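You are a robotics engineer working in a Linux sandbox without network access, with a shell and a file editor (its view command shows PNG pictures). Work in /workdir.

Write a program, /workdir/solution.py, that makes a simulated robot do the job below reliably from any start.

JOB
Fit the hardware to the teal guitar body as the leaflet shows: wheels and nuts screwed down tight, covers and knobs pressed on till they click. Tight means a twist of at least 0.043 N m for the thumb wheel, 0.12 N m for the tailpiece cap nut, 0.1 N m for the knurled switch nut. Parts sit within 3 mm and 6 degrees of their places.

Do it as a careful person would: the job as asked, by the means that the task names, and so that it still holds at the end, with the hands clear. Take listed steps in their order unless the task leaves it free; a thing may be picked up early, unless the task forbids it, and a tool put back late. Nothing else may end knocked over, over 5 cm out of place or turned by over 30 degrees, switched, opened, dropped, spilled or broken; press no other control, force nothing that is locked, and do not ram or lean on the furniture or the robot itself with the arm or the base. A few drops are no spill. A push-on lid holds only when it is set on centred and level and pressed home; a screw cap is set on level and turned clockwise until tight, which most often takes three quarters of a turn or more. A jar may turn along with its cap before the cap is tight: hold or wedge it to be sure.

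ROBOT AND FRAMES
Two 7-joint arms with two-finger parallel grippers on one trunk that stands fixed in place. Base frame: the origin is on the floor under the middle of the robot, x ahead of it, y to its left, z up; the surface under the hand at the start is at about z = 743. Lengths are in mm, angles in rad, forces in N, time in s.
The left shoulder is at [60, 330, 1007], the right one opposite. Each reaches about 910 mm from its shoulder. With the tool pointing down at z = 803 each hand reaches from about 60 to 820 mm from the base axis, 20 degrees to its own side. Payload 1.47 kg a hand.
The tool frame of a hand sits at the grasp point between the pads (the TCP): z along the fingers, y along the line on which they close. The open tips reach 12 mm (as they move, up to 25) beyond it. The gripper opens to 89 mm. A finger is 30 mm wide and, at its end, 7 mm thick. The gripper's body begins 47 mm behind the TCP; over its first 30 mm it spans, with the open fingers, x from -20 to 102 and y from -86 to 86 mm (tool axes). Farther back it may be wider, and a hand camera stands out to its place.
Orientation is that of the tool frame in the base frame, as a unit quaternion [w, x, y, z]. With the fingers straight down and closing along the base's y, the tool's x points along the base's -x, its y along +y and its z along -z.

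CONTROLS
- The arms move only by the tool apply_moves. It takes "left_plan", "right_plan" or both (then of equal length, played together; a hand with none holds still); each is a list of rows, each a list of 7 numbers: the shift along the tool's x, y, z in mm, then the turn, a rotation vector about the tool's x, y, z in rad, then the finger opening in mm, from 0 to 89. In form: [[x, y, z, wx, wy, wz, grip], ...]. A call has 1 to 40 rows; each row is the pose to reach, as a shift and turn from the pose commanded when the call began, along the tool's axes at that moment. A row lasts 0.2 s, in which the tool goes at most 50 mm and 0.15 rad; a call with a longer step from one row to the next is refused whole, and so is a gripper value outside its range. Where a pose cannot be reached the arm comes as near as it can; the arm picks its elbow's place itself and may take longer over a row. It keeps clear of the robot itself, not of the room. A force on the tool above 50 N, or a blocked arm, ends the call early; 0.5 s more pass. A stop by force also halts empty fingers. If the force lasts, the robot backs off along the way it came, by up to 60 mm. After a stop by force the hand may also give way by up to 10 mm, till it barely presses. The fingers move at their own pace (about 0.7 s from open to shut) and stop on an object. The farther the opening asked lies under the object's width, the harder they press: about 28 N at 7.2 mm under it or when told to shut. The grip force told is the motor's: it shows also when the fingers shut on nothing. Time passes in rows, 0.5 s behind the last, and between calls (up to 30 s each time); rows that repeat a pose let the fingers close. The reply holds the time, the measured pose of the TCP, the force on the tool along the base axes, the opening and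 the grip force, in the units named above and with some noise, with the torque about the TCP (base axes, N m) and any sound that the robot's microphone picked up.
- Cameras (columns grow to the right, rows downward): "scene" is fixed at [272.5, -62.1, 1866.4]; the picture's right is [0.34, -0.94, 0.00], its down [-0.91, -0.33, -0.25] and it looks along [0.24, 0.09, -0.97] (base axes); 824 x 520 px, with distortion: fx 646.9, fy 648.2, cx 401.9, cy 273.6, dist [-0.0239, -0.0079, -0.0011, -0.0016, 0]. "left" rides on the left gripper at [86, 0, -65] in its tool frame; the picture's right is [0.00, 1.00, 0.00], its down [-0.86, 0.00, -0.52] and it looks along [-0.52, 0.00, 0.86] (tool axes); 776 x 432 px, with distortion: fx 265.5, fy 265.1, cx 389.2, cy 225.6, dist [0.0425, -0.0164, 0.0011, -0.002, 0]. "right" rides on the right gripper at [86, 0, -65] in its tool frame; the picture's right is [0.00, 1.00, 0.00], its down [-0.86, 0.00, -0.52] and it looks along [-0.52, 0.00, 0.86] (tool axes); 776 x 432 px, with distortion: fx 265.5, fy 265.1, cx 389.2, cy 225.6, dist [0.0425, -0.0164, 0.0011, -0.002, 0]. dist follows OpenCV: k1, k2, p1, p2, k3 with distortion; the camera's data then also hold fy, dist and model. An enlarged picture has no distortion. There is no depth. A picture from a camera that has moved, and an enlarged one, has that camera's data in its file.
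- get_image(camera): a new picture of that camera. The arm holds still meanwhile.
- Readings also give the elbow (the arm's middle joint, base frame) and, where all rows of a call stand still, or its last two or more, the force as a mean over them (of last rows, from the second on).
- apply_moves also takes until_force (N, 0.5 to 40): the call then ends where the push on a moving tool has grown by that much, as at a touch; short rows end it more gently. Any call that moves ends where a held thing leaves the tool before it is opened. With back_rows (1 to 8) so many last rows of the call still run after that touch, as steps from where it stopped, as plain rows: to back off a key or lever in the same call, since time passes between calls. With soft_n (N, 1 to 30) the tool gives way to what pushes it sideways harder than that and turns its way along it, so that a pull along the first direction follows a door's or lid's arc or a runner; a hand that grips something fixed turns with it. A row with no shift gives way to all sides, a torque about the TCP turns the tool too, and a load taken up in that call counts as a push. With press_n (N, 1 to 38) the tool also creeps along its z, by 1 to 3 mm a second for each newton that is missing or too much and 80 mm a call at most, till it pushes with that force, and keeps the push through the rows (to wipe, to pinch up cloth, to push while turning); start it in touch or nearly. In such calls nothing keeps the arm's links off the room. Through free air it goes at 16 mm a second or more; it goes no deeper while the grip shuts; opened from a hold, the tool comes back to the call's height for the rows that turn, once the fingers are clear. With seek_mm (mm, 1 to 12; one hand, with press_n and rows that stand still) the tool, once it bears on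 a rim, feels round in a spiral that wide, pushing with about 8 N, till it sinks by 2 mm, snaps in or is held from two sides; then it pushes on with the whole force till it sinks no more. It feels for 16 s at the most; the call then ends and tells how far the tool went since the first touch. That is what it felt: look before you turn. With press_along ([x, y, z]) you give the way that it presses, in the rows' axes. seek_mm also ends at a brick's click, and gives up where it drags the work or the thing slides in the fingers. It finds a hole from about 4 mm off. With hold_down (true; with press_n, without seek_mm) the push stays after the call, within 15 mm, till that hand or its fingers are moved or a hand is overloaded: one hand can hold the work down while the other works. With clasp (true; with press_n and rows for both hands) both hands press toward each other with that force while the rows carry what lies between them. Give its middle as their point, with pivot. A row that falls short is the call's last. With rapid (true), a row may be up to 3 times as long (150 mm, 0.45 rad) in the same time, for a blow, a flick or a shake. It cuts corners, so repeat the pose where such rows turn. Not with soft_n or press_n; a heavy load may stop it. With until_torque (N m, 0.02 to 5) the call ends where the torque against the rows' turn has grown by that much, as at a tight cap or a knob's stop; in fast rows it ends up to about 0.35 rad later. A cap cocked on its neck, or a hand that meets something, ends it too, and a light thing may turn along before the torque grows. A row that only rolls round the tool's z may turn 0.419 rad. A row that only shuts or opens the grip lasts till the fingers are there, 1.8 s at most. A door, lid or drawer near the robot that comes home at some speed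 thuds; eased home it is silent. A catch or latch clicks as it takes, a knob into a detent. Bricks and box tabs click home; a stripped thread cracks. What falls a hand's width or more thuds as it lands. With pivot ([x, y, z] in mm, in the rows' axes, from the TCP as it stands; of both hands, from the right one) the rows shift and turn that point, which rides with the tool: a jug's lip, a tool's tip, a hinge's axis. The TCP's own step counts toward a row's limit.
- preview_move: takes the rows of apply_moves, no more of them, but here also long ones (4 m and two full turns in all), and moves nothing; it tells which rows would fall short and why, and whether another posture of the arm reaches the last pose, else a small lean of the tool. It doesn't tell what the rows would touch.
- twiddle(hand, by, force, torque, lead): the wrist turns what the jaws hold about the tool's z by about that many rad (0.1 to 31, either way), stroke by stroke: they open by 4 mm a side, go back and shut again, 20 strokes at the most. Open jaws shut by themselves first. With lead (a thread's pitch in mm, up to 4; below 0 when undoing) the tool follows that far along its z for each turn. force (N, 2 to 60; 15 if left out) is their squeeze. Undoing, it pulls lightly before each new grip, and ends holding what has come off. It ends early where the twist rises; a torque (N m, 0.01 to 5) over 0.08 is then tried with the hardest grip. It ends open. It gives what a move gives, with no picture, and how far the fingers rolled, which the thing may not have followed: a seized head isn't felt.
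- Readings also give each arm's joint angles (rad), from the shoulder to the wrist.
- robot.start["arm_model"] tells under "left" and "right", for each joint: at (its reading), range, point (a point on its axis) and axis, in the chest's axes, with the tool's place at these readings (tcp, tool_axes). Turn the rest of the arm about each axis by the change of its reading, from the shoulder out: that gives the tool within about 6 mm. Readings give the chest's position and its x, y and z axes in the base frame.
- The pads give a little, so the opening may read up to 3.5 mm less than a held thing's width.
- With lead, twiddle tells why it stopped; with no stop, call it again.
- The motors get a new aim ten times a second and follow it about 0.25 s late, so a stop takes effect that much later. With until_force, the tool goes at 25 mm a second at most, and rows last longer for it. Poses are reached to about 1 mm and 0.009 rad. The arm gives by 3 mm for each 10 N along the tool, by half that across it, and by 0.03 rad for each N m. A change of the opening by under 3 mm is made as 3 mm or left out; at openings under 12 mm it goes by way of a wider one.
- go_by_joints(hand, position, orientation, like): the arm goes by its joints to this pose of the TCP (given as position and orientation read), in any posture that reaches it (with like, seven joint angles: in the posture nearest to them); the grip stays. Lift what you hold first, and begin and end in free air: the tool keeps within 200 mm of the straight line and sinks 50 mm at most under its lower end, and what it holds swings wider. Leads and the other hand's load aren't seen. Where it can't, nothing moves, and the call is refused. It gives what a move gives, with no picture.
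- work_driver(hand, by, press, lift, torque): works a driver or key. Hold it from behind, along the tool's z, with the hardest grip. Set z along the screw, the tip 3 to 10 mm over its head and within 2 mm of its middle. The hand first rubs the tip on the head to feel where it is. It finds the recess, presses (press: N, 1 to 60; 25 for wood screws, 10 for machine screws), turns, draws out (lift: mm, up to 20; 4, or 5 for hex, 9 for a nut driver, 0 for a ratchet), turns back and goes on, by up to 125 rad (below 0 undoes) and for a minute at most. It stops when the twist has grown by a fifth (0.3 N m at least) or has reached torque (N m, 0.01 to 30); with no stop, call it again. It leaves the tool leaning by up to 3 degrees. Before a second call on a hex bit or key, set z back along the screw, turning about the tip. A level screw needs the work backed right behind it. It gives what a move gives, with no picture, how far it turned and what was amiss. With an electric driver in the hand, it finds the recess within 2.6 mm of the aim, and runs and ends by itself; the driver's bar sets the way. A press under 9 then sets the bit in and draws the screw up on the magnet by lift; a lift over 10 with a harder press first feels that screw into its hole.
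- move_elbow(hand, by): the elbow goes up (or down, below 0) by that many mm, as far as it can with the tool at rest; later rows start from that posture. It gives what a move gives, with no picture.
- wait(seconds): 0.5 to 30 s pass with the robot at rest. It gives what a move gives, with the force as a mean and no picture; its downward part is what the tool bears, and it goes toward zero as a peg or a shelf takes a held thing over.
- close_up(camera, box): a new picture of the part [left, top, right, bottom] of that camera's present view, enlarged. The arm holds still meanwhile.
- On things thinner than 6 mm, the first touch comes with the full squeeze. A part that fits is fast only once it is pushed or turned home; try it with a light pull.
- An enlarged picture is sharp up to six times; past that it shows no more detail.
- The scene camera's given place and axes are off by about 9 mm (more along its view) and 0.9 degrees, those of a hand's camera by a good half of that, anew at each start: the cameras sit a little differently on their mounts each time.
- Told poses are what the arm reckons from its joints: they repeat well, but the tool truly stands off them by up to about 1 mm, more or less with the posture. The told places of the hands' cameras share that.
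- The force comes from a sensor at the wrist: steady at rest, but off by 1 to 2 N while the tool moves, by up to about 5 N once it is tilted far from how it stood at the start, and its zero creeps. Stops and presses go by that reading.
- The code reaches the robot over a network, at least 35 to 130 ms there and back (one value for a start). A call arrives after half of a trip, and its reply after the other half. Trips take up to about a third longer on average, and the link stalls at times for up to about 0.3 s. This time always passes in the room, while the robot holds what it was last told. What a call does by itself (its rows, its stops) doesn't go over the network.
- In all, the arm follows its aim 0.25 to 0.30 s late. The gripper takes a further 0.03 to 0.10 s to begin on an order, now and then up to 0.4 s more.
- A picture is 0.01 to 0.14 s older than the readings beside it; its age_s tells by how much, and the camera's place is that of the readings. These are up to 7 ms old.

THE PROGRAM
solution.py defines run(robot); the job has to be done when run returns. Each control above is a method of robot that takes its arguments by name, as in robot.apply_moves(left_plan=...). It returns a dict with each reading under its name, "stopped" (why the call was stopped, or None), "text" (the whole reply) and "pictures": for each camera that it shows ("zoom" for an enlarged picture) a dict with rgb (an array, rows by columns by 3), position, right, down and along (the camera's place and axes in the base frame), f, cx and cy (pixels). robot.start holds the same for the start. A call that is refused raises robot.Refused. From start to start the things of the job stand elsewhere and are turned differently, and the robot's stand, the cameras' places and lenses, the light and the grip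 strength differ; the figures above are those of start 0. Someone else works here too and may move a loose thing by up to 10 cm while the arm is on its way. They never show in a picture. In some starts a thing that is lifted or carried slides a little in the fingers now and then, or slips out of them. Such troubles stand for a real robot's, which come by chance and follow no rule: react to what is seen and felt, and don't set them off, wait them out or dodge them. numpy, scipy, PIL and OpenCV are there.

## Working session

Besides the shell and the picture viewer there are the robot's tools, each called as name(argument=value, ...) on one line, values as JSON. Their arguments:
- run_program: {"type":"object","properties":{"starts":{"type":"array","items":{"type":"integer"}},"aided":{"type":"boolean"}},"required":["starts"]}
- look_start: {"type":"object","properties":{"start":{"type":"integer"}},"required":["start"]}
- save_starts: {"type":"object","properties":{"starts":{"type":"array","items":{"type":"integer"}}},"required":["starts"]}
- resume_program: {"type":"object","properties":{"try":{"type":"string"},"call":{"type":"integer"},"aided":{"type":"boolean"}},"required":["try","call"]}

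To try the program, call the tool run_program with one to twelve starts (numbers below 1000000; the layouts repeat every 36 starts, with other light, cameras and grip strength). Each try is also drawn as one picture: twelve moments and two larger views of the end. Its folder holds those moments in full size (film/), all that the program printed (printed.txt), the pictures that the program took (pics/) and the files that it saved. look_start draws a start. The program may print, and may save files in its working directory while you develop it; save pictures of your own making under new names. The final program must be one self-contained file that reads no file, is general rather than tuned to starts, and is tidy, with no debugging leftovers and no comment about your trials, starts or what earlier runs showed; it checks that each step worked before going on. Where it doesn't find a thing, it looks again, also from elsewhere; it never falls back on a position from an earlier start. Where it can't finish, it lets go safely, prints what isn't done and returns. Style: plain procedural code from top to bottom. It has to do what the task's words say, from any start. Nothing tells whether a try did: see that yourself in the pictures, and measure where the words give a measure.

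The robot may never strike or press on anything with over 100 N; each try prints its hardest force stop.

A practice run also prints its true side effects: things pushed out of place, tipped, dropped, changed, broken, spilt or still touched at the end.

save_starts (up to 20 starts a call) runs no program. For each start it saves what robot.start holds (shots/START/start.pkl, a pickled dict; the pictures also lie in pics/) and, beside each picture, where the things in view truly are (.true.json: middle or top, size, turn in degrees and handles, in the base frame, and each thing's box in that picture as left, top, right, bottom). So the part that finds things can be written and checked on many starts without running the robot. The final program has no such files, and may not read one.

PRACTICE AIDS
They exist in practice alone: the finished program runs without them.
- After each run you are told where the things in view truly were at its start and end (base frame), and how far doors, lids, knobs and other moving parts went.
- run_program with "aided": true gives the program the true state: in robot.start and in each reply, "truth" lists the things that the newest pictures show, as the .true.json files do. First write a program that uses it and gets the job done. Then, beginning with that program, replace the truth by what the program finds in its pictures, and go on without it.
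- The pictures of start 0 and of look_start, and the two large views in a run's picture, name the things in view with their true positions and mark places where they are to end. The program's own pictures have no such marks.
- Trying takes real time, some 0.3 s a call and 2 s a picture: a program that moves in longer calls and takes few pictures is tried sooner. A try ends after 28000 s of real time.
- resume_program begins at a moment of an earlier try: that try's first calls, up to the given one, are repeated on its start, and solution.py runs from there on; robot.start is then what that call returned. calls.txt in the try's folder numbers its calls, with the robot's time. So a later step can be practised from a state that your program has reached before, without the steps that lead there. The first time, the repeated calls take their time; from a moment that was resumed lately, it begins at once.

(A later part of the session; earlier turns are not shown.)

```bash
cd /workdir && wc -l p*.py && cat p5.py
```

```text
  314 p1.py
  241 p2.py
  459 p3.py
  158 p4.py
  312 p5.py
  398 p6.py
   88 p7.py
  140 p9.py
 2110 total


# ---------------------------------------------------------------- finding the parts

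PEDESTALS = {"switch ring": 7, "switch nut": 5}  # how high these two stand on the peg board
FAINT = ("saddle bridge", "tailpiece")  # bright metal with chamfers: their edges show poorly


def is_small(kind):
    return PARTS[kind].length < 50


def is_upright(kind):
    return PARTS[kind].upright == kind


def on_side(kind):
    return kind.endswith("side")


def kinds_to_tell_apart(small):
    """The kinds that may be lying about; one that has gone missing on its side and head, too.

    Knobs are told apart by colour, after their shape is found. The switch nut looks the same on its head.
    """
    kinds = [kind.replace("black", "gold").replace("switch nut on its head", "switch nut") for kind, part in PARTS.items()
             if is_small(kind) == small and still_loose(part.upright) and (is_upright(kind) or part.upright == S.missing)]
    return list(dict.fromkeys(kinds))


def new_part(kind, pose, clearness, on_body=None):
    return Bag(kind=kind, pose=pose, clearness=clearness, on_body=on_body)


def covers(part, place, margin):
    x, y, _ = apply(inv(pose_of(part)), place)
    size = PARTS[part.kind]
    return abs(x) < size.length / 2 + margin and abs(y) < size.width / 2 + margin


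def bearing_map(kind):
    """Heights of what a part of this kind may lie on."""
    return obstacle_map(with_loose=False) if PARTS[kind].upright == S.missing else ground_map()


def on_pedestal(kind, z):
    return kind in PEDESTALS and abs(z - table_z() - BOARD.height - PEDESTALS[kind]) < 0.5


def levels_under(kind, T, heights):
    """The heights at which a part may rest there."""
    at = cells(apply(T, underside(kind, 2)))
    levels = []
    for z in np.unique(heights[at[:, 0], at[:, 1]]):
        if z < table_z() + 75 and not (levels and z < levels[-1] + 1.5):
            levels.append(float(z))
    if kind in PEDESTALS and any(abs(z - table_z() - BOARD.height) < 0.5 for z in levels):
        levels.append(table_z() + BOARD.height + PEDESTALS[kind])
    return levels


def resting(kind, place, yaw, heights):
    """The pose in which a part comes to rest at a place, leaning on whatever lies under it."""
    points = underside(kind, -0.5)
    at = cells(apply(level((*place, 0), yaw), points))
    under = heights[at[:, 0], at[:, 1]] - points[:, 2]
    slope_x, slope_y, z = linprog(UP, -np.c_[points[:, :2], np.ones(len(points))], -under, bounds=(None, None)).x
    return level((*place, z), yaw) @ frame(turn=(np.arctan(slope_y), -np.arctan(slope_x), 0))


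def ways_to_rest(view, kind, T, heights):
    """Poses in which a part may rest that looks as if it lay level at T, at or near a step in the ground."""
    face, eye, poses = PARTS[kind].face * UP, view.camera[:3, 3], []
    sight = apply(T, face) - eye
    for doubt in ((0, 0), *circle(2.5, 4)):
        rest = T
        for _ in range(2):
            rest = resting(kind, rest[:2, 3] + doubt, yaw_of(T), heights)
            top = apply(rest, face)
            rest = shifted(rest, eye + sight * (top[2] - eye[2]) / sight[2] - top)
        fits = tilt_of(rest) < 0.6 and abs(rest[2, 3] - T[2, 3]) < 3 + 0.3 * PARTS[kind].length
        if fits and not any(abs(one[2, 3] - rest[2, 3]) + 20 * norm(one[:3, 2] - rest[:3, 2]) < 1.2 for one in poses):
            poses.append(rest)
    return poses


def clearness(view, kind, T):
    """How well a close-up shows a part at T. What a busy background would match by chance does not count."""
    shape, within = PARTS[kind].shape, 0.4 if kind in FAINT else 0.25
    share, count = agreement(view, shape, T, within)
    if share > 0.4:
        chance = np.median([agreement(view, shape, T @ frame((*off, 0)), within)[0] for off in circle(2.6, 5)])
        share -= max(0, chance - 0.25)
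    return share * min(1, count / 0.6 / max(1, len(telling(facing_edges(view, shape, T)))))


def settled(views, kind, T, lift, tilt):
    """A part's pose settled on close-ups, as (clearness, kind, pose). It may lie that much higher or more tilted."""
    turns = (1e-4, 0.15, 0.1) if on_side(kind) else (tilt, tilt, 1e-4 if is_round(kind) else 0.1)
    T = fit(views, PARTS[kind].shape, T, (5, 5, lift, *turns), (2, 1.5, 1, 0.8, 0.6, 0.5, 0.4))
    return np.mean([clearness(view, kind, T) for view in views]), kind, T


def sightings(view, kind, near, radius, any_way):
    """The ways in which a part of this kind could lie near that pose in a close-up, as (clearness, kind, pose).

    A part on its side is turned about as at that pose, unless it may lie any way round.
    """
    size, heights, found = PARTS[kind], bearing_map(kind), []
    around = near[:2, 3] if on_side(kind) else None
    fans = [[0]] if is_round(kind) else [yaw_of(near) + np.arange(-0.3, 0.31, 0.03)]
    if on_side(kind) and any_way:
        fans = np.linspace(-np.pi, np.pi, 64, endpoint=False).reshape(8, 8)
    (x, y, _), half = near[:3, 3], radius + max(size.length, size.width) / 2 + size.height + 4
    for z in levels_under(kind, near, heights):
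        flat = flattened(view, z, (x - half, x + half, y - half, y + half), 0.5 if is_small(kind) else 0.7)
        matches = [candidates(flat, size.shape, size.face, yaws, 8, 0.15, around) for yaws in fans]
        for T in sum(([T for _, T in some if apart(T, near) < radius][:2] for some in matches), []):
            if levels_under(kind, T, heights) == [z] or on_pedestal(kind, z) or on_side(kind):
                found.append(settled([view], kind, T, 0.6, 0.004))
            else:
                found += [settled([view], kind, rest, 0.6, 0.04) for rest in ways_to_rest(view, kind, T, heights)]
    return found


def likeliest(views, found):
    """The part that the best of some sightings stands for; None if it is not clear enough."""
    share, kind, T = max(found, key=lambda one: one[0], default=(0, None, None))
    if share < 0.52:
        return None
    if "knob" in kind:
        spots = np.c_[circle(10.5 if is_round(kind) else 4), np.full(32, PARTS[kind].height - 0.6)]
        red, _, blue = np.median([colour_at(view, T, spots) for view in views], axis=0)
        kind = ("gold " if (red - blue) / (red + blue + 20) > 0.38 else "black ") + kind.split(" ", 1)[1]
    return new_part(kind, T, share)


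def in_sight(heights, place, eye):
    return headroom(heights, np.eye(4), np.linspace(place, eye, 80)) > 0


def hand_for(place):
    return "left" if place[1] > 90 else "right"


def views_around(part):
    """Close-ups of a loose part from up to three sides."""
    middle = apply(part.pose, PARTS[part.kind].height / 2 * UP)
    hand, ground, heights, views = hand_for(middle), widened(ground_map(), 7), widened(obstacle_map(), 10), []
    ahead, points = bearing(hand, part.pose) + np.pi, gripper_points(89)
    use(hand)
    for turns in ((2.1, 1.7, 2.5, 1.3), (0, 0.4, -0.4, 0.8, -0.8), (-2.1, -1.7, -2.5, -1.3)):
        goals = [pointing_down(middle, ahead + turn, pitch) @ frame((0, 0, -75)) for pitch in (0, -0.3, 0.3, 0.6) for turn in turns]
        goals = [shifted(T, max(0, 15 - headroom(heights, T, points)) * UP) for T in goals]
        goals = [T for T in goals if within_reach(hand, T) and T[2, 3] < middle[2] + 160
                 and in_sight(ground, part.pose[:3, 3] + 4 * UP, (T @ S.mount[hand])[:3, 3])]
        try:
            travel(hand, goals, opening=89)
        except NoWay:
            continue
        views.append(look(hand, corners_of(part.kind, part.pose, 18)))
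    return views


def holes_show(views, kind, T):
    """How well the views show the holes of a part at T, from -0.5 to 0.5. They tell which way round it lies."""
    shape = PARTS[kind].shape
    holes = Bag(edges=shape.edges[(shape.edges[:, 6:9] == shape.edges[:, 9:12]).all(1)], solids=shape.solids)
    shares = [share for share, count in (agreement(view, holes, T, 0.4) for view in views) if count]
    return np.mean(shares) - 0.5 if shares else 0


def examine(part):
    """From one side, a fallen part is easily mistaken. Look at it from several, and note what is there, if anything."""
    views, guesses = views_around(part), []
    for view, kind in product(views, kinds_to_tell_apart(is_small(part.kind))):
        if len(views) > 1 or is_upright(kind):
            guesses += sorted(sightings(view, kind, part.pose, 20, True), key=lambda one: -one[0])[:3]
    found = [settled(views, kind, T, 1.5, 0.1) for share, kind, T in guesses if share > 0.4]
    seen = likeliest(views, [(share + 0.4 * holes_show(views, kind, T), kind, T) for share, kind, T in found if share > 0.5])
    if seen is None or is_known(seen):
        return None
    S.loose.append(seen)
    return seen


def matches_in(flat, kind):
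    """Where a flattened wide picture looks like a part of this kind, as (score, pose)."""
    size, small = PARTS[kind], is_small(kind)
    yaws = [0] if is_round(kind) else np.arange(0, np.pi, 0.2 if small else 0.07)
    if not on_side(kind):
        return candidates(flat, size.shape, size.face, yaws, 20, 0.48 if small else 0.4)
    found, half, step = [], 70, round(80 / flat.cell)
    for i, j in np.argwhere(cv2.dilate(flat.valid.astype(np.uint8), np.ones((step, step)))[::step, ::step]):
        x, y = flat.origin + flat.cell * step * np.array([i, j])
        tile = flattened(flat.view, flat.z, (x - half, x + half, y - half, y + half), flat.cell)
        found += [(score, T) for score, T in candidates(tile, size.shape, size.face, yaws, 3, 0.4, (x, y))
                  if abs(T[:2, 3] - (x, y)).max() < 45]
    return found


def spots_in(view):
    """Where a wide picture may show a part, as (kind, pose): the table first, there long parts first, the likeliest first."""
    (x, y, z), spots = view.camera[:3, 3], []
    reach = 1.1 * (z - table_z())
    box = (max(x - reach, 150), min(x + reach, 920), max(y - reach, -560), min(y + reach, S.wall - 20))
    ground = ground_map()
    for height in (table_z(), S.body[2, 3]):
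        flat = flattened(view, height, box, 1.2)
        for kind in kinds_to_tell_apart(False) + kinds_to_tell_apart(True):
            spots += [(height, is_small(kind), -score, kind, T) for score, T in matches_in(flat, kind)
                      if abs(ground[tuple(cells(T[:3, 3]))] - height) < 20]
    return [spot[3:] for spot in sorted(spots, key=lambda spot: spot[:3])]


def explained(view, kind, T):
    """Whether something known accounts for what the view shows at this spot."""
    place, eye = apply(T, PARTS[kind].face * UP), view.camera[:3, 3]
    for part in S.loose + S.fitted:
        top = pose_of(part)[2, 3] + PARTS[part.kind].face
        if covers(part, eye + (place - eye) * (top - eye[2]) / (place[2] - eye[2]), 5):
            return True
    if S.leaflet is not None:
        x, y, _ = apply(inv(S.leaflet), place)
        if x > 0 and abs(y) < LEAFLET.width / 2:
            return True
    on_body = apply(inv(S.body), place)
    return on_body[2] > -20 and any(norm(on_body[:2] - at) < 9 for at in FITTINGS if at not in CAVITIES)


def still_loose(kind):
    """How many parts of this kind must be lying about."""
    taken = S.fitted + [part for part in S.held.values() if part is not None]
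    return sum(step.kind == kind for step in STEPS) - sum(PARTS[part.kind].upright == kind for part in taken)


def forget(part):
    S.loose = [one for one in S.loose if one is not part]


def is_known(part):
    return any(covers(one, part.pose[:3, 3], 0) for one in S.loose + S.fitted)


def survey(hand):
    """Note the surroundings and every loose part that the hand's camera sees from where it is."""
    view = look(hand)
    note_surroundings(view)
    spots, finds = [], []
    for kind, T in spots_in(view):
        if not explained(view, kind, T) and not any(small == is_small(kind) and apart(T, there) < 14 for small, there in spots):
            spots.append((is_small(kind), T))
            close = look(hand, corners_of(kind, T, 14))
            found = [sightings(close, one, T, 16, True) for one in kinds_to_tell_apart(is_small(kind))]
            part = likeliest([close], sum(found, []))
            if part is not None and not is_known(part):
                S.loose.append(part)
                finds.append(part)
    if S.missing:
        for part in finds:
            forget(part)
        for part in sorted(finds, key=lambda part: -part.clearness):
            if not all_found([S.missing]) or part.clearness > 0.75:
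                examine(part)
    for kind in KINDS:
        for part in loose(kind)[still_loose(kind):]:
            if part.clearness < 0.75 or not is_upright(part.kind):
                forget(part)


def loose(kind):
    """The loose parts of this kind that are known, the clearest first."""
    return sorted((part for part in S.loose if PARTS[part.kind].upright == kind), key=lambda part: -part.clearness)


VIEWPOINTS = {"right": [(400, -210), (620, -210), (620, 20)], "left": [(640, 150), (650, 310), (430, 300)]}
MORE_VIEWPOINTS = [(380, 130, 1010), (540, 260, 960), (380, -20, 1010), (380, -300, 1010), (540, -280, 960), (660, -100, 960)]


def search(places, found):
    """Survey from one place after another, till found() says that it is enough."""
    for x, y, z in places:
        if found():
            break
        place = np.clip(x, 380, 660), np.clip(y, -330, S.wall - 190), z
        hand = hand_for(place)
        use(hand)
        try:
            travel(hand, any_heading(hand, place, pitch=0.3), opening=89)
        except NoWay:
            continue
        survey(hand)


def all_found(kinds=KINDS):
    return all(len(loose(kind)) >= still_loose(kind) for kind in kinds)


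def find(kind):
    """A loose part of this kind. If one is missing, look for it: around where it was lost, then all over."""
    if not all_found([kind]) and not S.searched_in_vain:
        S.missing = kind
        x, y = S.lost_at
        places = [(x + dx, y + dy, 960) for dx, dy in ((0, 0), (70, -70), (-70, 70))]
        places += [(x, y, 1010) for hand in HANDS for x, y in VIEWPOINTS[hand]] + MORE_VIEWPOINTS
        search(places, lambda: all_found([kind]))
        if not all_found([kind]):
            S.searched_in_vain = True
            raise Setback(f"a {kind} is missing")
    if not loose(kind):
        raise Stuck(f"the {kind} is not to be found")
    return max(loose(kind), key=lambda part: part.pose[2, 3] > S.body[2, 3] - 20)  # one on the body may be in the way
```

```bash
cd /workdir && cat p6.py
```

```text
# ---------------------------------------------------------------- taking a part

def grip_pose(kind, turn, pitch, roll, tips, offset=0):
    """The tool in the part's frame. A pitched hand takes the part near the low corner of its pads."""
    T = pointing_down((0, 0, 0), turn, pitch, roll)
    most = 15.5 if PARTS[kind].face < (2 if is_upright(kind) else 7) else 7
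    pads = apply(T, (-np.clip(30 * pitch, -most, most), 0, tip_reach(GRIPS[kind].width)))
    return shifted(T, apply(level((0, 0, 0), turn), (offset, 0, tips)) - pads)


def turns_of(kind):
    """Turns about its own axis that leave a part looking the same."""
    return np.arange(0, 2 * np.pi, np.pi / 12 if is_round(kind) else np.pi)


def strain(hand, T, rise):
    """What it costs the arm to work at T and up to rise above it; None if it cannot."""
    angle = wrist_angle(hand, T)
    if abs(angle) > 2.5 or not within_reach(hand, T) or not within_reach(hand, shifted(T, rise * UP), spare=10):
        return None
    return 4 * abs(angle + 0.4 * (hand == "left"))


def seat_turns(hand, step, in_hand, heights):
    """The turns at which the hand can bring the part to its seat, as (cost, turn), the best first."""
    points, found = gripper_points(GRIPS[step.kind].width + 8), []
    for turn in turns_of(step.kind):
        T = S.body @ level((*step.at, step.taken - 0.5), turn) @ inv(in_hand)
        cost = strain(hand, T, step.entry + 30 - step.taken)
        if cost is not None and headroom(heights, T, points) > 0.3:
            found.append((cost, turn))
    return sorted(found)


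def righting(kind, in_hand):
    """The tool's lean that brings a held part nearest to upright, as (the part's tilt then, the lean)."""
    poses = [pointing_down((0, 0, 0), 0, pitch) for pitch in ([np.arcsin(in_hand[0, 2])] if is_upright(kind) else [-0.5, 0.95])]
    return min(((np.arccos(np.clip(top_of(kind, T @ in_hand)[2], -1, 1)), T) for T in poses), key=lambda one: one[0])


def sequel_cost(hand, kind, step, turn, pitch, heights):
    """What it costs to seat the part after such a grasp, or to right it if it has fallen; None if that cannot be."""
    in_hand = inv(grip_pose(kind, turn, pitch, 0, GRIPS[kind].low + 1))
    if is_upright(kind):
        seats = seat_turns(hand, step, in_hand, heights)
        return seats[0][0] + 150 * abs(pitch) if seats else None
    gain = np.arccos(PARTS[kind].rest[2, 2]) - righting(kind, in_hand)[0]
    return 150 * (1.5 - gain) + 30 * (pitch < 0)


def shifts_of(kind, pitch):
    """Rolls and offsets that may get the fingers past a neighbour."""
    if is_small(kind):
        return [(0, offset) for offset in ((0,) if pitch else (0, 5, -5, 9, -9))]
    return [(roll, offset) for roll in (0, 0.12, -0.12, 0.24, -0.24) for offset in (0, 12, -12, 24, -24)]


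def grasps(hand, part, step):
    """The ways for this hand to take the part so that it can go on with it, the best first."""
    kind, grip, found = part.kind, GRIPS[part.kind], []
    around, top = obstacle_map(without=part), apply(part.pose, PARTS[kind].face * UP)
    maps = {margin: widened(around, margin) for margin in (1, 2, 4, 7)}
    choices = [(maps[margin], grip.width + gap, np.r_[gripper_points(grip.width + gap), gripper_points(grip.width)], cost)
               for margin, gap, cost in ((7, 14, 0), (4, 12, 6), (2, 8, 16), (1, 5, 40))]
    pitches = (0, 0.15, -0.15, 0.3, -0.3, 0.45, -0.45, 0.6, -0.6) + (() if is_upright(kind) else (0.8, 0.95))
    for pitch in RING_PITCHES if is_upright(kind) and is_thin(part) else pitches:
        if is_upright(kind) and sum(grasp.cost < 150 * abs(pitch) for grasp in found) > 5:
            break
        sequels = [sequel_cost(hand, kind, step, turn, pitch, maps[2]) for turn in (0, np.pi)]
        for turn, sequel in zip(turns_of(kind), cycle(sequels)):
            options = []
            for roll, offset in shifts_of(kind, pitch) if sequel is not None else []:
                tool = part.pose @ grip_pose(kind, turn, pitch, roll, grip.low, offset)
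                if (cost := strain(hand, tool, 70)) is None:
                    continue
                cost += 100 * (not in_sight(around, top + 2 * UP, (tool @ S.mount[hand])[:3, 3] + 10 * UP))
                for heights, opening, points, tightness in choices:
                    rise = max(0, 0.8 - headroom(heights, tool, points))
                    if rise <= grip.high - grip.low:
                        options.append(Bag(cost=cost + sequel + 400 * abs(roll) + 2 * abs(offset) + tightness + 5 * rise,
                                           turn=turn, pitch=pitch, opening=round(opening + 25 * abs(roll), 1),
                                           tool=grip_pose(kind, turn, pitch, roll, grip.low + rise, offset)))
            found += sorted(options, key=lambda grasp: grasp.cost)[:1]
    return sorted(found, key=lambda grasp: grasp.cost)[:10]


def above(part, grasp, gap):
    """The grasp's tool pose, drawn up till the finger tips are gap above the part."""
    return shifted(pose_of(part) @ grasp.tool, (PARTS[part.kind].height - GRIPS[part.kind].low + gap) * UP)


def lose(part, place):
    """Note that a part has to be looked for, around this place first."""
    forget(part)
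    S.lost_at, S.searched_in_vain = place[:2], False


def see_again(hand, part, radius):
    """Correct a loose part's pose from close by, and tell by how much."""
    view = look(hand, corners_of(part.kind, part.pose, radius))
    share, kind, T = settled([view], part.kind, part.pose, 0.6, 0.04)
    found = [(share - 0.1, kind, T)]
    if share < 0.62 or tilt_of(part.pose) < 0.15:  # a part that leans is not searched anew while it lies as it lay
        found += sightings(view, part.kind, part.pose, radius, False)
    seen = likeliest([view], found)
    if seen is None or seen.kind != part.kind:
        lose(part, part.pose[:3, 3])
        raise Setback(f"the {part.kind} is not where it was")
    change = inv(part.pose) @ seen.pose
    part.pose, part.clearness = seen.pose, max(seen.clearness, part.clearness)
    return norm(change[:3, 3]) + PARTS[part.kind].length / 2 * norm(turn_of(change))


def approach(part, step):
    """Bring the hand that suits best above the part. Tells the hand and its grasp."""
    options = {hand: grasps(hand, part, step) for hand in HANDS}
    able = [hand for hand in HANDS if options[hand]]
    able.sort(key=lambda hand: options[hand][0].cost + 12 * (hand == "left"))
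    for swing, hand in product((None, 0, 0.35, -0.3), able):
        use(hand)
        try:
            if swing is not None:
                swing_elbow(hand, swing)
            k = travel(hand, [above(part, grasp, 40) for grasp in options[hand]], options[hand][0].opening + 10, below=50)
        except NoWay:
            continue
        return hand, options[hand][k]
    lose(part, part.pose[:3, 3])
    raise Setback(f"no hand can get at the {part.kind}")


SQUEEZE = [8]
RING_PITCHES = [0.6, -0.6]


def is_thin(part):
    """Whether the fingers catch the part only with their tips right on the ground."""
    if part.kind == "switch ring":
        return ground_map()[tuple(cells(part.pose[:3, 3]))] > part.pose[2, 3] - 3
    return PARTS[part.kind].face < 7 and not is_upright(part.kind)


def feel_ground(hand):
    for _ in range(2):
        lower(hand, 3)


def take(part, step):
    """Pick the part up. Tells with which hand."""
    for _ in range(4):
        hand, grasp = approach(part, step)
        if see_again(hand, part, 14) < 7:
            break
    else:
        raise Setback(f"the {part.kind} does not lie still")
    grip, S.opening[hand] = GRIPS[part.kind], grasp.opening
    settle_on(hand, above(part, grasp, 4), within=1.5)
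    if see_again(hand, part, 7) > 5:
        raise Setback(f"the {part.kind} has moved")
    settle_on(hand, above(part, grasp, 2))
    z = (part.pose @ grasp.tool)[2, 3]
    for _ in range(2):
        if S.aimed[hand][2, 3] - z < 0.3 or not lower(hand, S.aimed[hand][2, 3] - z):
            break
    else:
        rise(hand, min(1.2, (grip.high - grip.low) / 2))
    if S.tool[hand][2, 3] - z > grip.high - grip.low + 1.2:
        lose(part, part.pose[:3, 3])
        raise Setback(f"a finger met something beside the {part.kind}")
    if is_thin(part):
        feel_ground(hand)
    set_opening(hand, round(grip.width - SQUEEZE[0], 1))
    pause(hand)
    if abs(width(hand) - grip.width + 0.5) > 2.5:
        shut = width(hand)
        set_opening(hand, grasp.opening)
        raise Setback(f"the fingers shut to {shut:.1f} mm, which is not the {part.kind}")
    in_hand = inv(grip_pose(part.kind, 0 if is_round(part.kind) else grasp.turn, grasp.pitch, 0, 0))
    in_hand[:3, 3] = apply(inv(S.tool[hand]), part.pose[:3, 3]) * (1, 0, 1)
    forget(part)
    S.held[hand], S.in_hand[hand] = part, in_hand
    if rise(hand, 20, step=5)["stopped"]:
        raise Setback(f"the {part.kind} did not come up")
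    return hand


def check_hold(hand):
    """Make sure that the part is still between the fingers."""
    part = S.held[hand]
    if width(hand) < GRIPS[part.kind].width - 4.5:
        S.held[hand] = None
        lose(part, S.tool[hand][:3, 3])
        raise Setback(f"the {part.kind} has slipped out of the fingers")


def let_go(hand):
    part, S.held[hand] = S.held[hand], None
    lose(part, S.tool[hand][:3, 3])
    set_opening(hand, round(GRIPS[part.kind].width + 8, 1))


def top_of(kind, T):
    """The way in which the top of a part points."""
    return (T @ PARTS[kind].rest)[:3, 2]


def note_other_way_up(nut):
    """The switch nut looks the same from both sides, but only its underside takes the thread."""
    if on_side(nut.kind):
        nut.pose = nut.pose @ frame(turn=np.pi * UP)
    else:
        nut.kind = "switch nut on its head"


def lay_aside(hand):
    """Lay the held part on a bare stretch of the body's top. A fallen part is tipped toward upright on the way."""
    part, in_hand = S.held[hand], S.in_hand[hand]
    heights, points, goals = widened(obstacle_map(), 8), carried_points(hand, S.opening[hand]), []
    lean, middle = righting(part.kind, in_hand)[1], in_hand @ frame(PARTS[part.kind].height / 2 * UP)
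    for at in CLEARINGS:
        for turn in np.arange(0, 2 * np.pi, np.pi / 6):
            T = level((0, 0, 0), turn) @ lean
            T = shifted(T, apply(S.body, (*at, 0)) - (T @ middle)[:3, 3])
            height = -headroom(heights, T, points)
            if (cost := strain(hand, shifted(T, height * UP), 50)) is not None:
                goals.append((cost + 10 * height, shifted(T, (height + 10) * UP)))
    travel(hand, [T for _, T in sorted(goals, key=lambda goal: goal[0])[:16]], below=10)
    for _ in range(2):
        lower(hand, 12)
    check_hold(hand)
    T, top = S.tool[hand] @ middle, top_of(part.kind, S.tool[hand] @ in_hand)
    let_go(hand)
    rise(hand, 35)
    laid = new_part(PARTS[part.kind].upright, level((*T[:2, 3], S.body[2, 3]), yaw_of(T)), part.clearness)
    if is_upright(part.kind):
        S.loose.append(laid)
    else:
        S.missing = laid.kind
        seen = examine(laid)
        if seen is not None and seen.kind.startswith("switch nut") and top @ top_of(seen.kind, seen.pose) < 0:
            note_other_way_up(seen)


# ---------------------------------------------------------------- seating a part

def note_shift(hand, T, least):
    """If this arm finds the body that far from where it lay, it has been moved, and that holds for both arms."""
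    change = inv(S.body_by[hand]) @ T
    if norm(change[:2, 3]) + 100 * abs(yaw_of(change)) > least:
        S.body_by = {one: B @ level((*change[:2, 3], 0), yaw_of(change)) for one, B in S.body_by.items()}


def see_body(hand):
    """Correct the body's pose, as this arm reckons it, from a wide picture. Tells whether it lies about where it lay."""
    view, shape, found = look(hand), body_shape(), []
    view.blockers += held_solids(hand)
    for reaches in ((3, 2, 1.5, 1, 0.8), (8, 6, 5, 4, 3, 2, 1.5, 1, 0.8)):
        T = fit([view], shape, S.body_by[hand], (3, 3, 0.4, 0.001, 0.001, 0.02), reaches)
        found.append((agreement(view, shape, T)[0], T))
    share, T = max(found, key=lambda one: one[0])
    S.body_share = share
    S.body = T if share > 0.45 else S.body_by[hand]
    note_shift(hand, S.body, 2.5)
    return share > 0.45


def follow_body(hand):
    """Look for the body from high above, in case it has been moved."""
    note_shift(hand, find_body(hand), 4)
    S.body = S.body_by[hand]


def held_solids(hand):
    part = S.held[hand]
    if part is None:
        return []
    size = PARTS[part.kind]
    hull = loft(footprint(part.kind, 0.8), [(1, -0.8), (1, size.height + 0.5)], spacing=99)
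    return carried(hull, S.tool[hand] @ S.in_hand[hand]).solids


def see_in_hand(hand, view):
    """Correct the held part's pose in the fingers. It may have slid or tipped between the pads."""
    kind = S.held[hand].kind
    shape, spin = PARTS[kind].shape, 1e-4 if is_round(kind) else 0.02
    expected = view.tool @ S.in_hand[hand]
    T = fit([view], shape, expected, (2, 0.6, 0.4, 0.01, 0.03, spin), (1.2, 1, 0.8, 0.6, 0.5, 0.4))
    share = agreement(view, shape, T)[0]
    if share < 0.55 or apart(T, expected) > 1.2:
        found = [(share, T)]
        for z in (0, -3, -6, 3):
            nearby = np.array([expected @ frame((x, 0, z), (0, tip, 0)) for x in np.arange(-12, 12.1, 0.4)
                               for tip in np.arange(-0.4, 0.41, 0.05)])
            T = fit([view], shape, best_of(view, shape, nearby, 2), (3, 0.6, 3, 0.03, 0.1, spin), (1.2, 1, 0.8, 0.6, 0.5, 0.4))
            found.append((agreement(view, shape, T)[0], T))
        share, T = max(found, key=lambda one: one[0])
    S.last_share = share
    if share < 0.45:
        raise Setback(f"the {kind} does not sit in the fingers as it should")
    S.in_hand[hand] = inv(view.tool) @ T


def aim(hand, step):
    """Measure the held part and its seat in one close-up."""
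    check_hold(hand)
    seat = S.body @ level((*step.at, 0), yaw_of(inv(S.body) @ S.tool[hand] @ S.in_hand[hand]))
    view = look(hand, np.r_[corners_of(step.kind, S.tool[hand] @ S.in_hand[hand], 5), corners_of(step.kind, seat, 3)])
    see_in_hand(hand, view)
    view.blockers += held_solids(hand)
    S.body = fit([view], body_shape(), S.body, (0.6, 0.6, 0.1, 2e-4, 2e-4, 2e-4), (1, 0.8, 0.6, 0.5))


def over_seat(hand, step, turn, z, off=(0, 0)):
    """The tool pose that holds the part's underside z above the body at its seat."""
    return S.body @ level((*np.add(step.at, off), z), turn) @ inv(S.in_hand[hand])


def held_height(hand):
    return apply(inv(S.body), (S.tool[hand] @ S.in_hand[hand])[:3, 3])[2]


def bring(hand, step):
    """Carry the part to above its seat. Tells how it is turned there."""
    for attempt in range(2):
        turns = [turn for _, turn in seat_turns(hand, step, S.in_hand[hand], widened(obstacle_map(), 2))][:10]
        turn = turns[travel(hand, [over_seat(hand, step, turn, step.entry + 12) for turn in turns])]
        check_hold(hand)
        if see_body(hand) or attempt:
            return turn
        follow_body(hand)


def ease_down(hand, step):
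    """Lower the part on its seat and give way where the seat guides it. Tells whether the seat has taken it."""
    points, heights = gripper_points(GRIPS[step.kind].width + 8), obstacle_map()
    free, stalls = force_on(hand), 0
    for _ in range(7):
        before = held_height(hand)
        touched = lower(hand, min(before - step.home + 2, headroom(heights, S.tool[hand], points) - 0.5), force=3.5)
        check_hold(hand)
        stalls += before - held_height(hand) < 0.8
        if not touched or stalls > (held_height(hand) > step.taken) or held_height(hand) < step.home + 0.7:
            break
        sideways = (force_on(hand) - free) * (1, 1, 0)
        if norm(sideways) > 2:
            move(hand, shifted(S.aimed[hand], 0.25 * sideways), until_force=10)
    return held_height(hand) < step.taken + 2.5 * (step.kind == "switch ring")  # the fingers meet the body first


def catch_thread(hand):
    """Give the held part a little turn clockwise and try it with a light pull. Tells whether the thread holds it."""
    start = S.aimed[hand]
    axis = frame((start @ S.in_hand[hand])[:3, 3])
    turns = [axis @ frame((0, 0, -0.5), -angle * UP) @ inv(axis) @ start for angle in np.arange(1, 6) * 0.12]
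    play(hand, turns + turns[-1:], until_force=12)
    before = force_on(hand)
    rise(hand, 2.5 + 0.5 * max(0, before[2]))
    check_hold(hand)
    return force_on(hand)[2] < min(before[2], 0) - 2


NUDGES = [(0, 0), (0, 0), (0.5, 0), (-0.5, 0), (0, 0.5), (0, -0.5), (0.9, 0), (-0.9, 0)]


def seat(hand, step):
    """Set the held part on its seat, press it till it clicks if it is of that sort, and let go."""
    turn = bring(hand, step)
    aim(hand, step)
    for nudge in NUDGES:
        settle_on(hand, over_seat(hand, step, turn, step.entry + 4), within=1.5)
        aim(hand, step)
        settle_on(hand, over_seat(hand, step, turn, step.entry + 1.5, nudge), within=0.4)
        taken = ease_down(hand, step)
        if step.kind == "switch nut" and held_height(hand) < 5.5:
            note_other_way_up(S.held[hand])
            raise Setback("the switch nut slides down its thread, so it is upside down")
        if taken and (not step.thread or catch_thread(hand)):
            break
        if move(hand, shifted(S.aimed[hand], (step.entry + 4 - held_height(hand)) * UP), 3, until_force=12)["stopped"]:
            break  # the seat holds it after all
    else:
        raise Setback(f"the {step.kind} does not go on")
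    check_hold(hand)
    if step.clicks:
        press(hand, (15, 25))
    let_go(hand)
    rise(hand, 35)


def press(hand, forces):
    """Press straight down, harder and harder, till a click is heard."""
    start, clicks = S.tool[hand], S.clicks
    for force in forces:
        reply = play(hand, [S.aimed[hand]] * 6, press_n=force, press_along=[float(k) for k in -S.aimed[hand][2, :3]])
        if S.clicks > clicks or reply["stopped"] or start[2, 3] - S.tool[hand][2, 3] > 12:
            break
```

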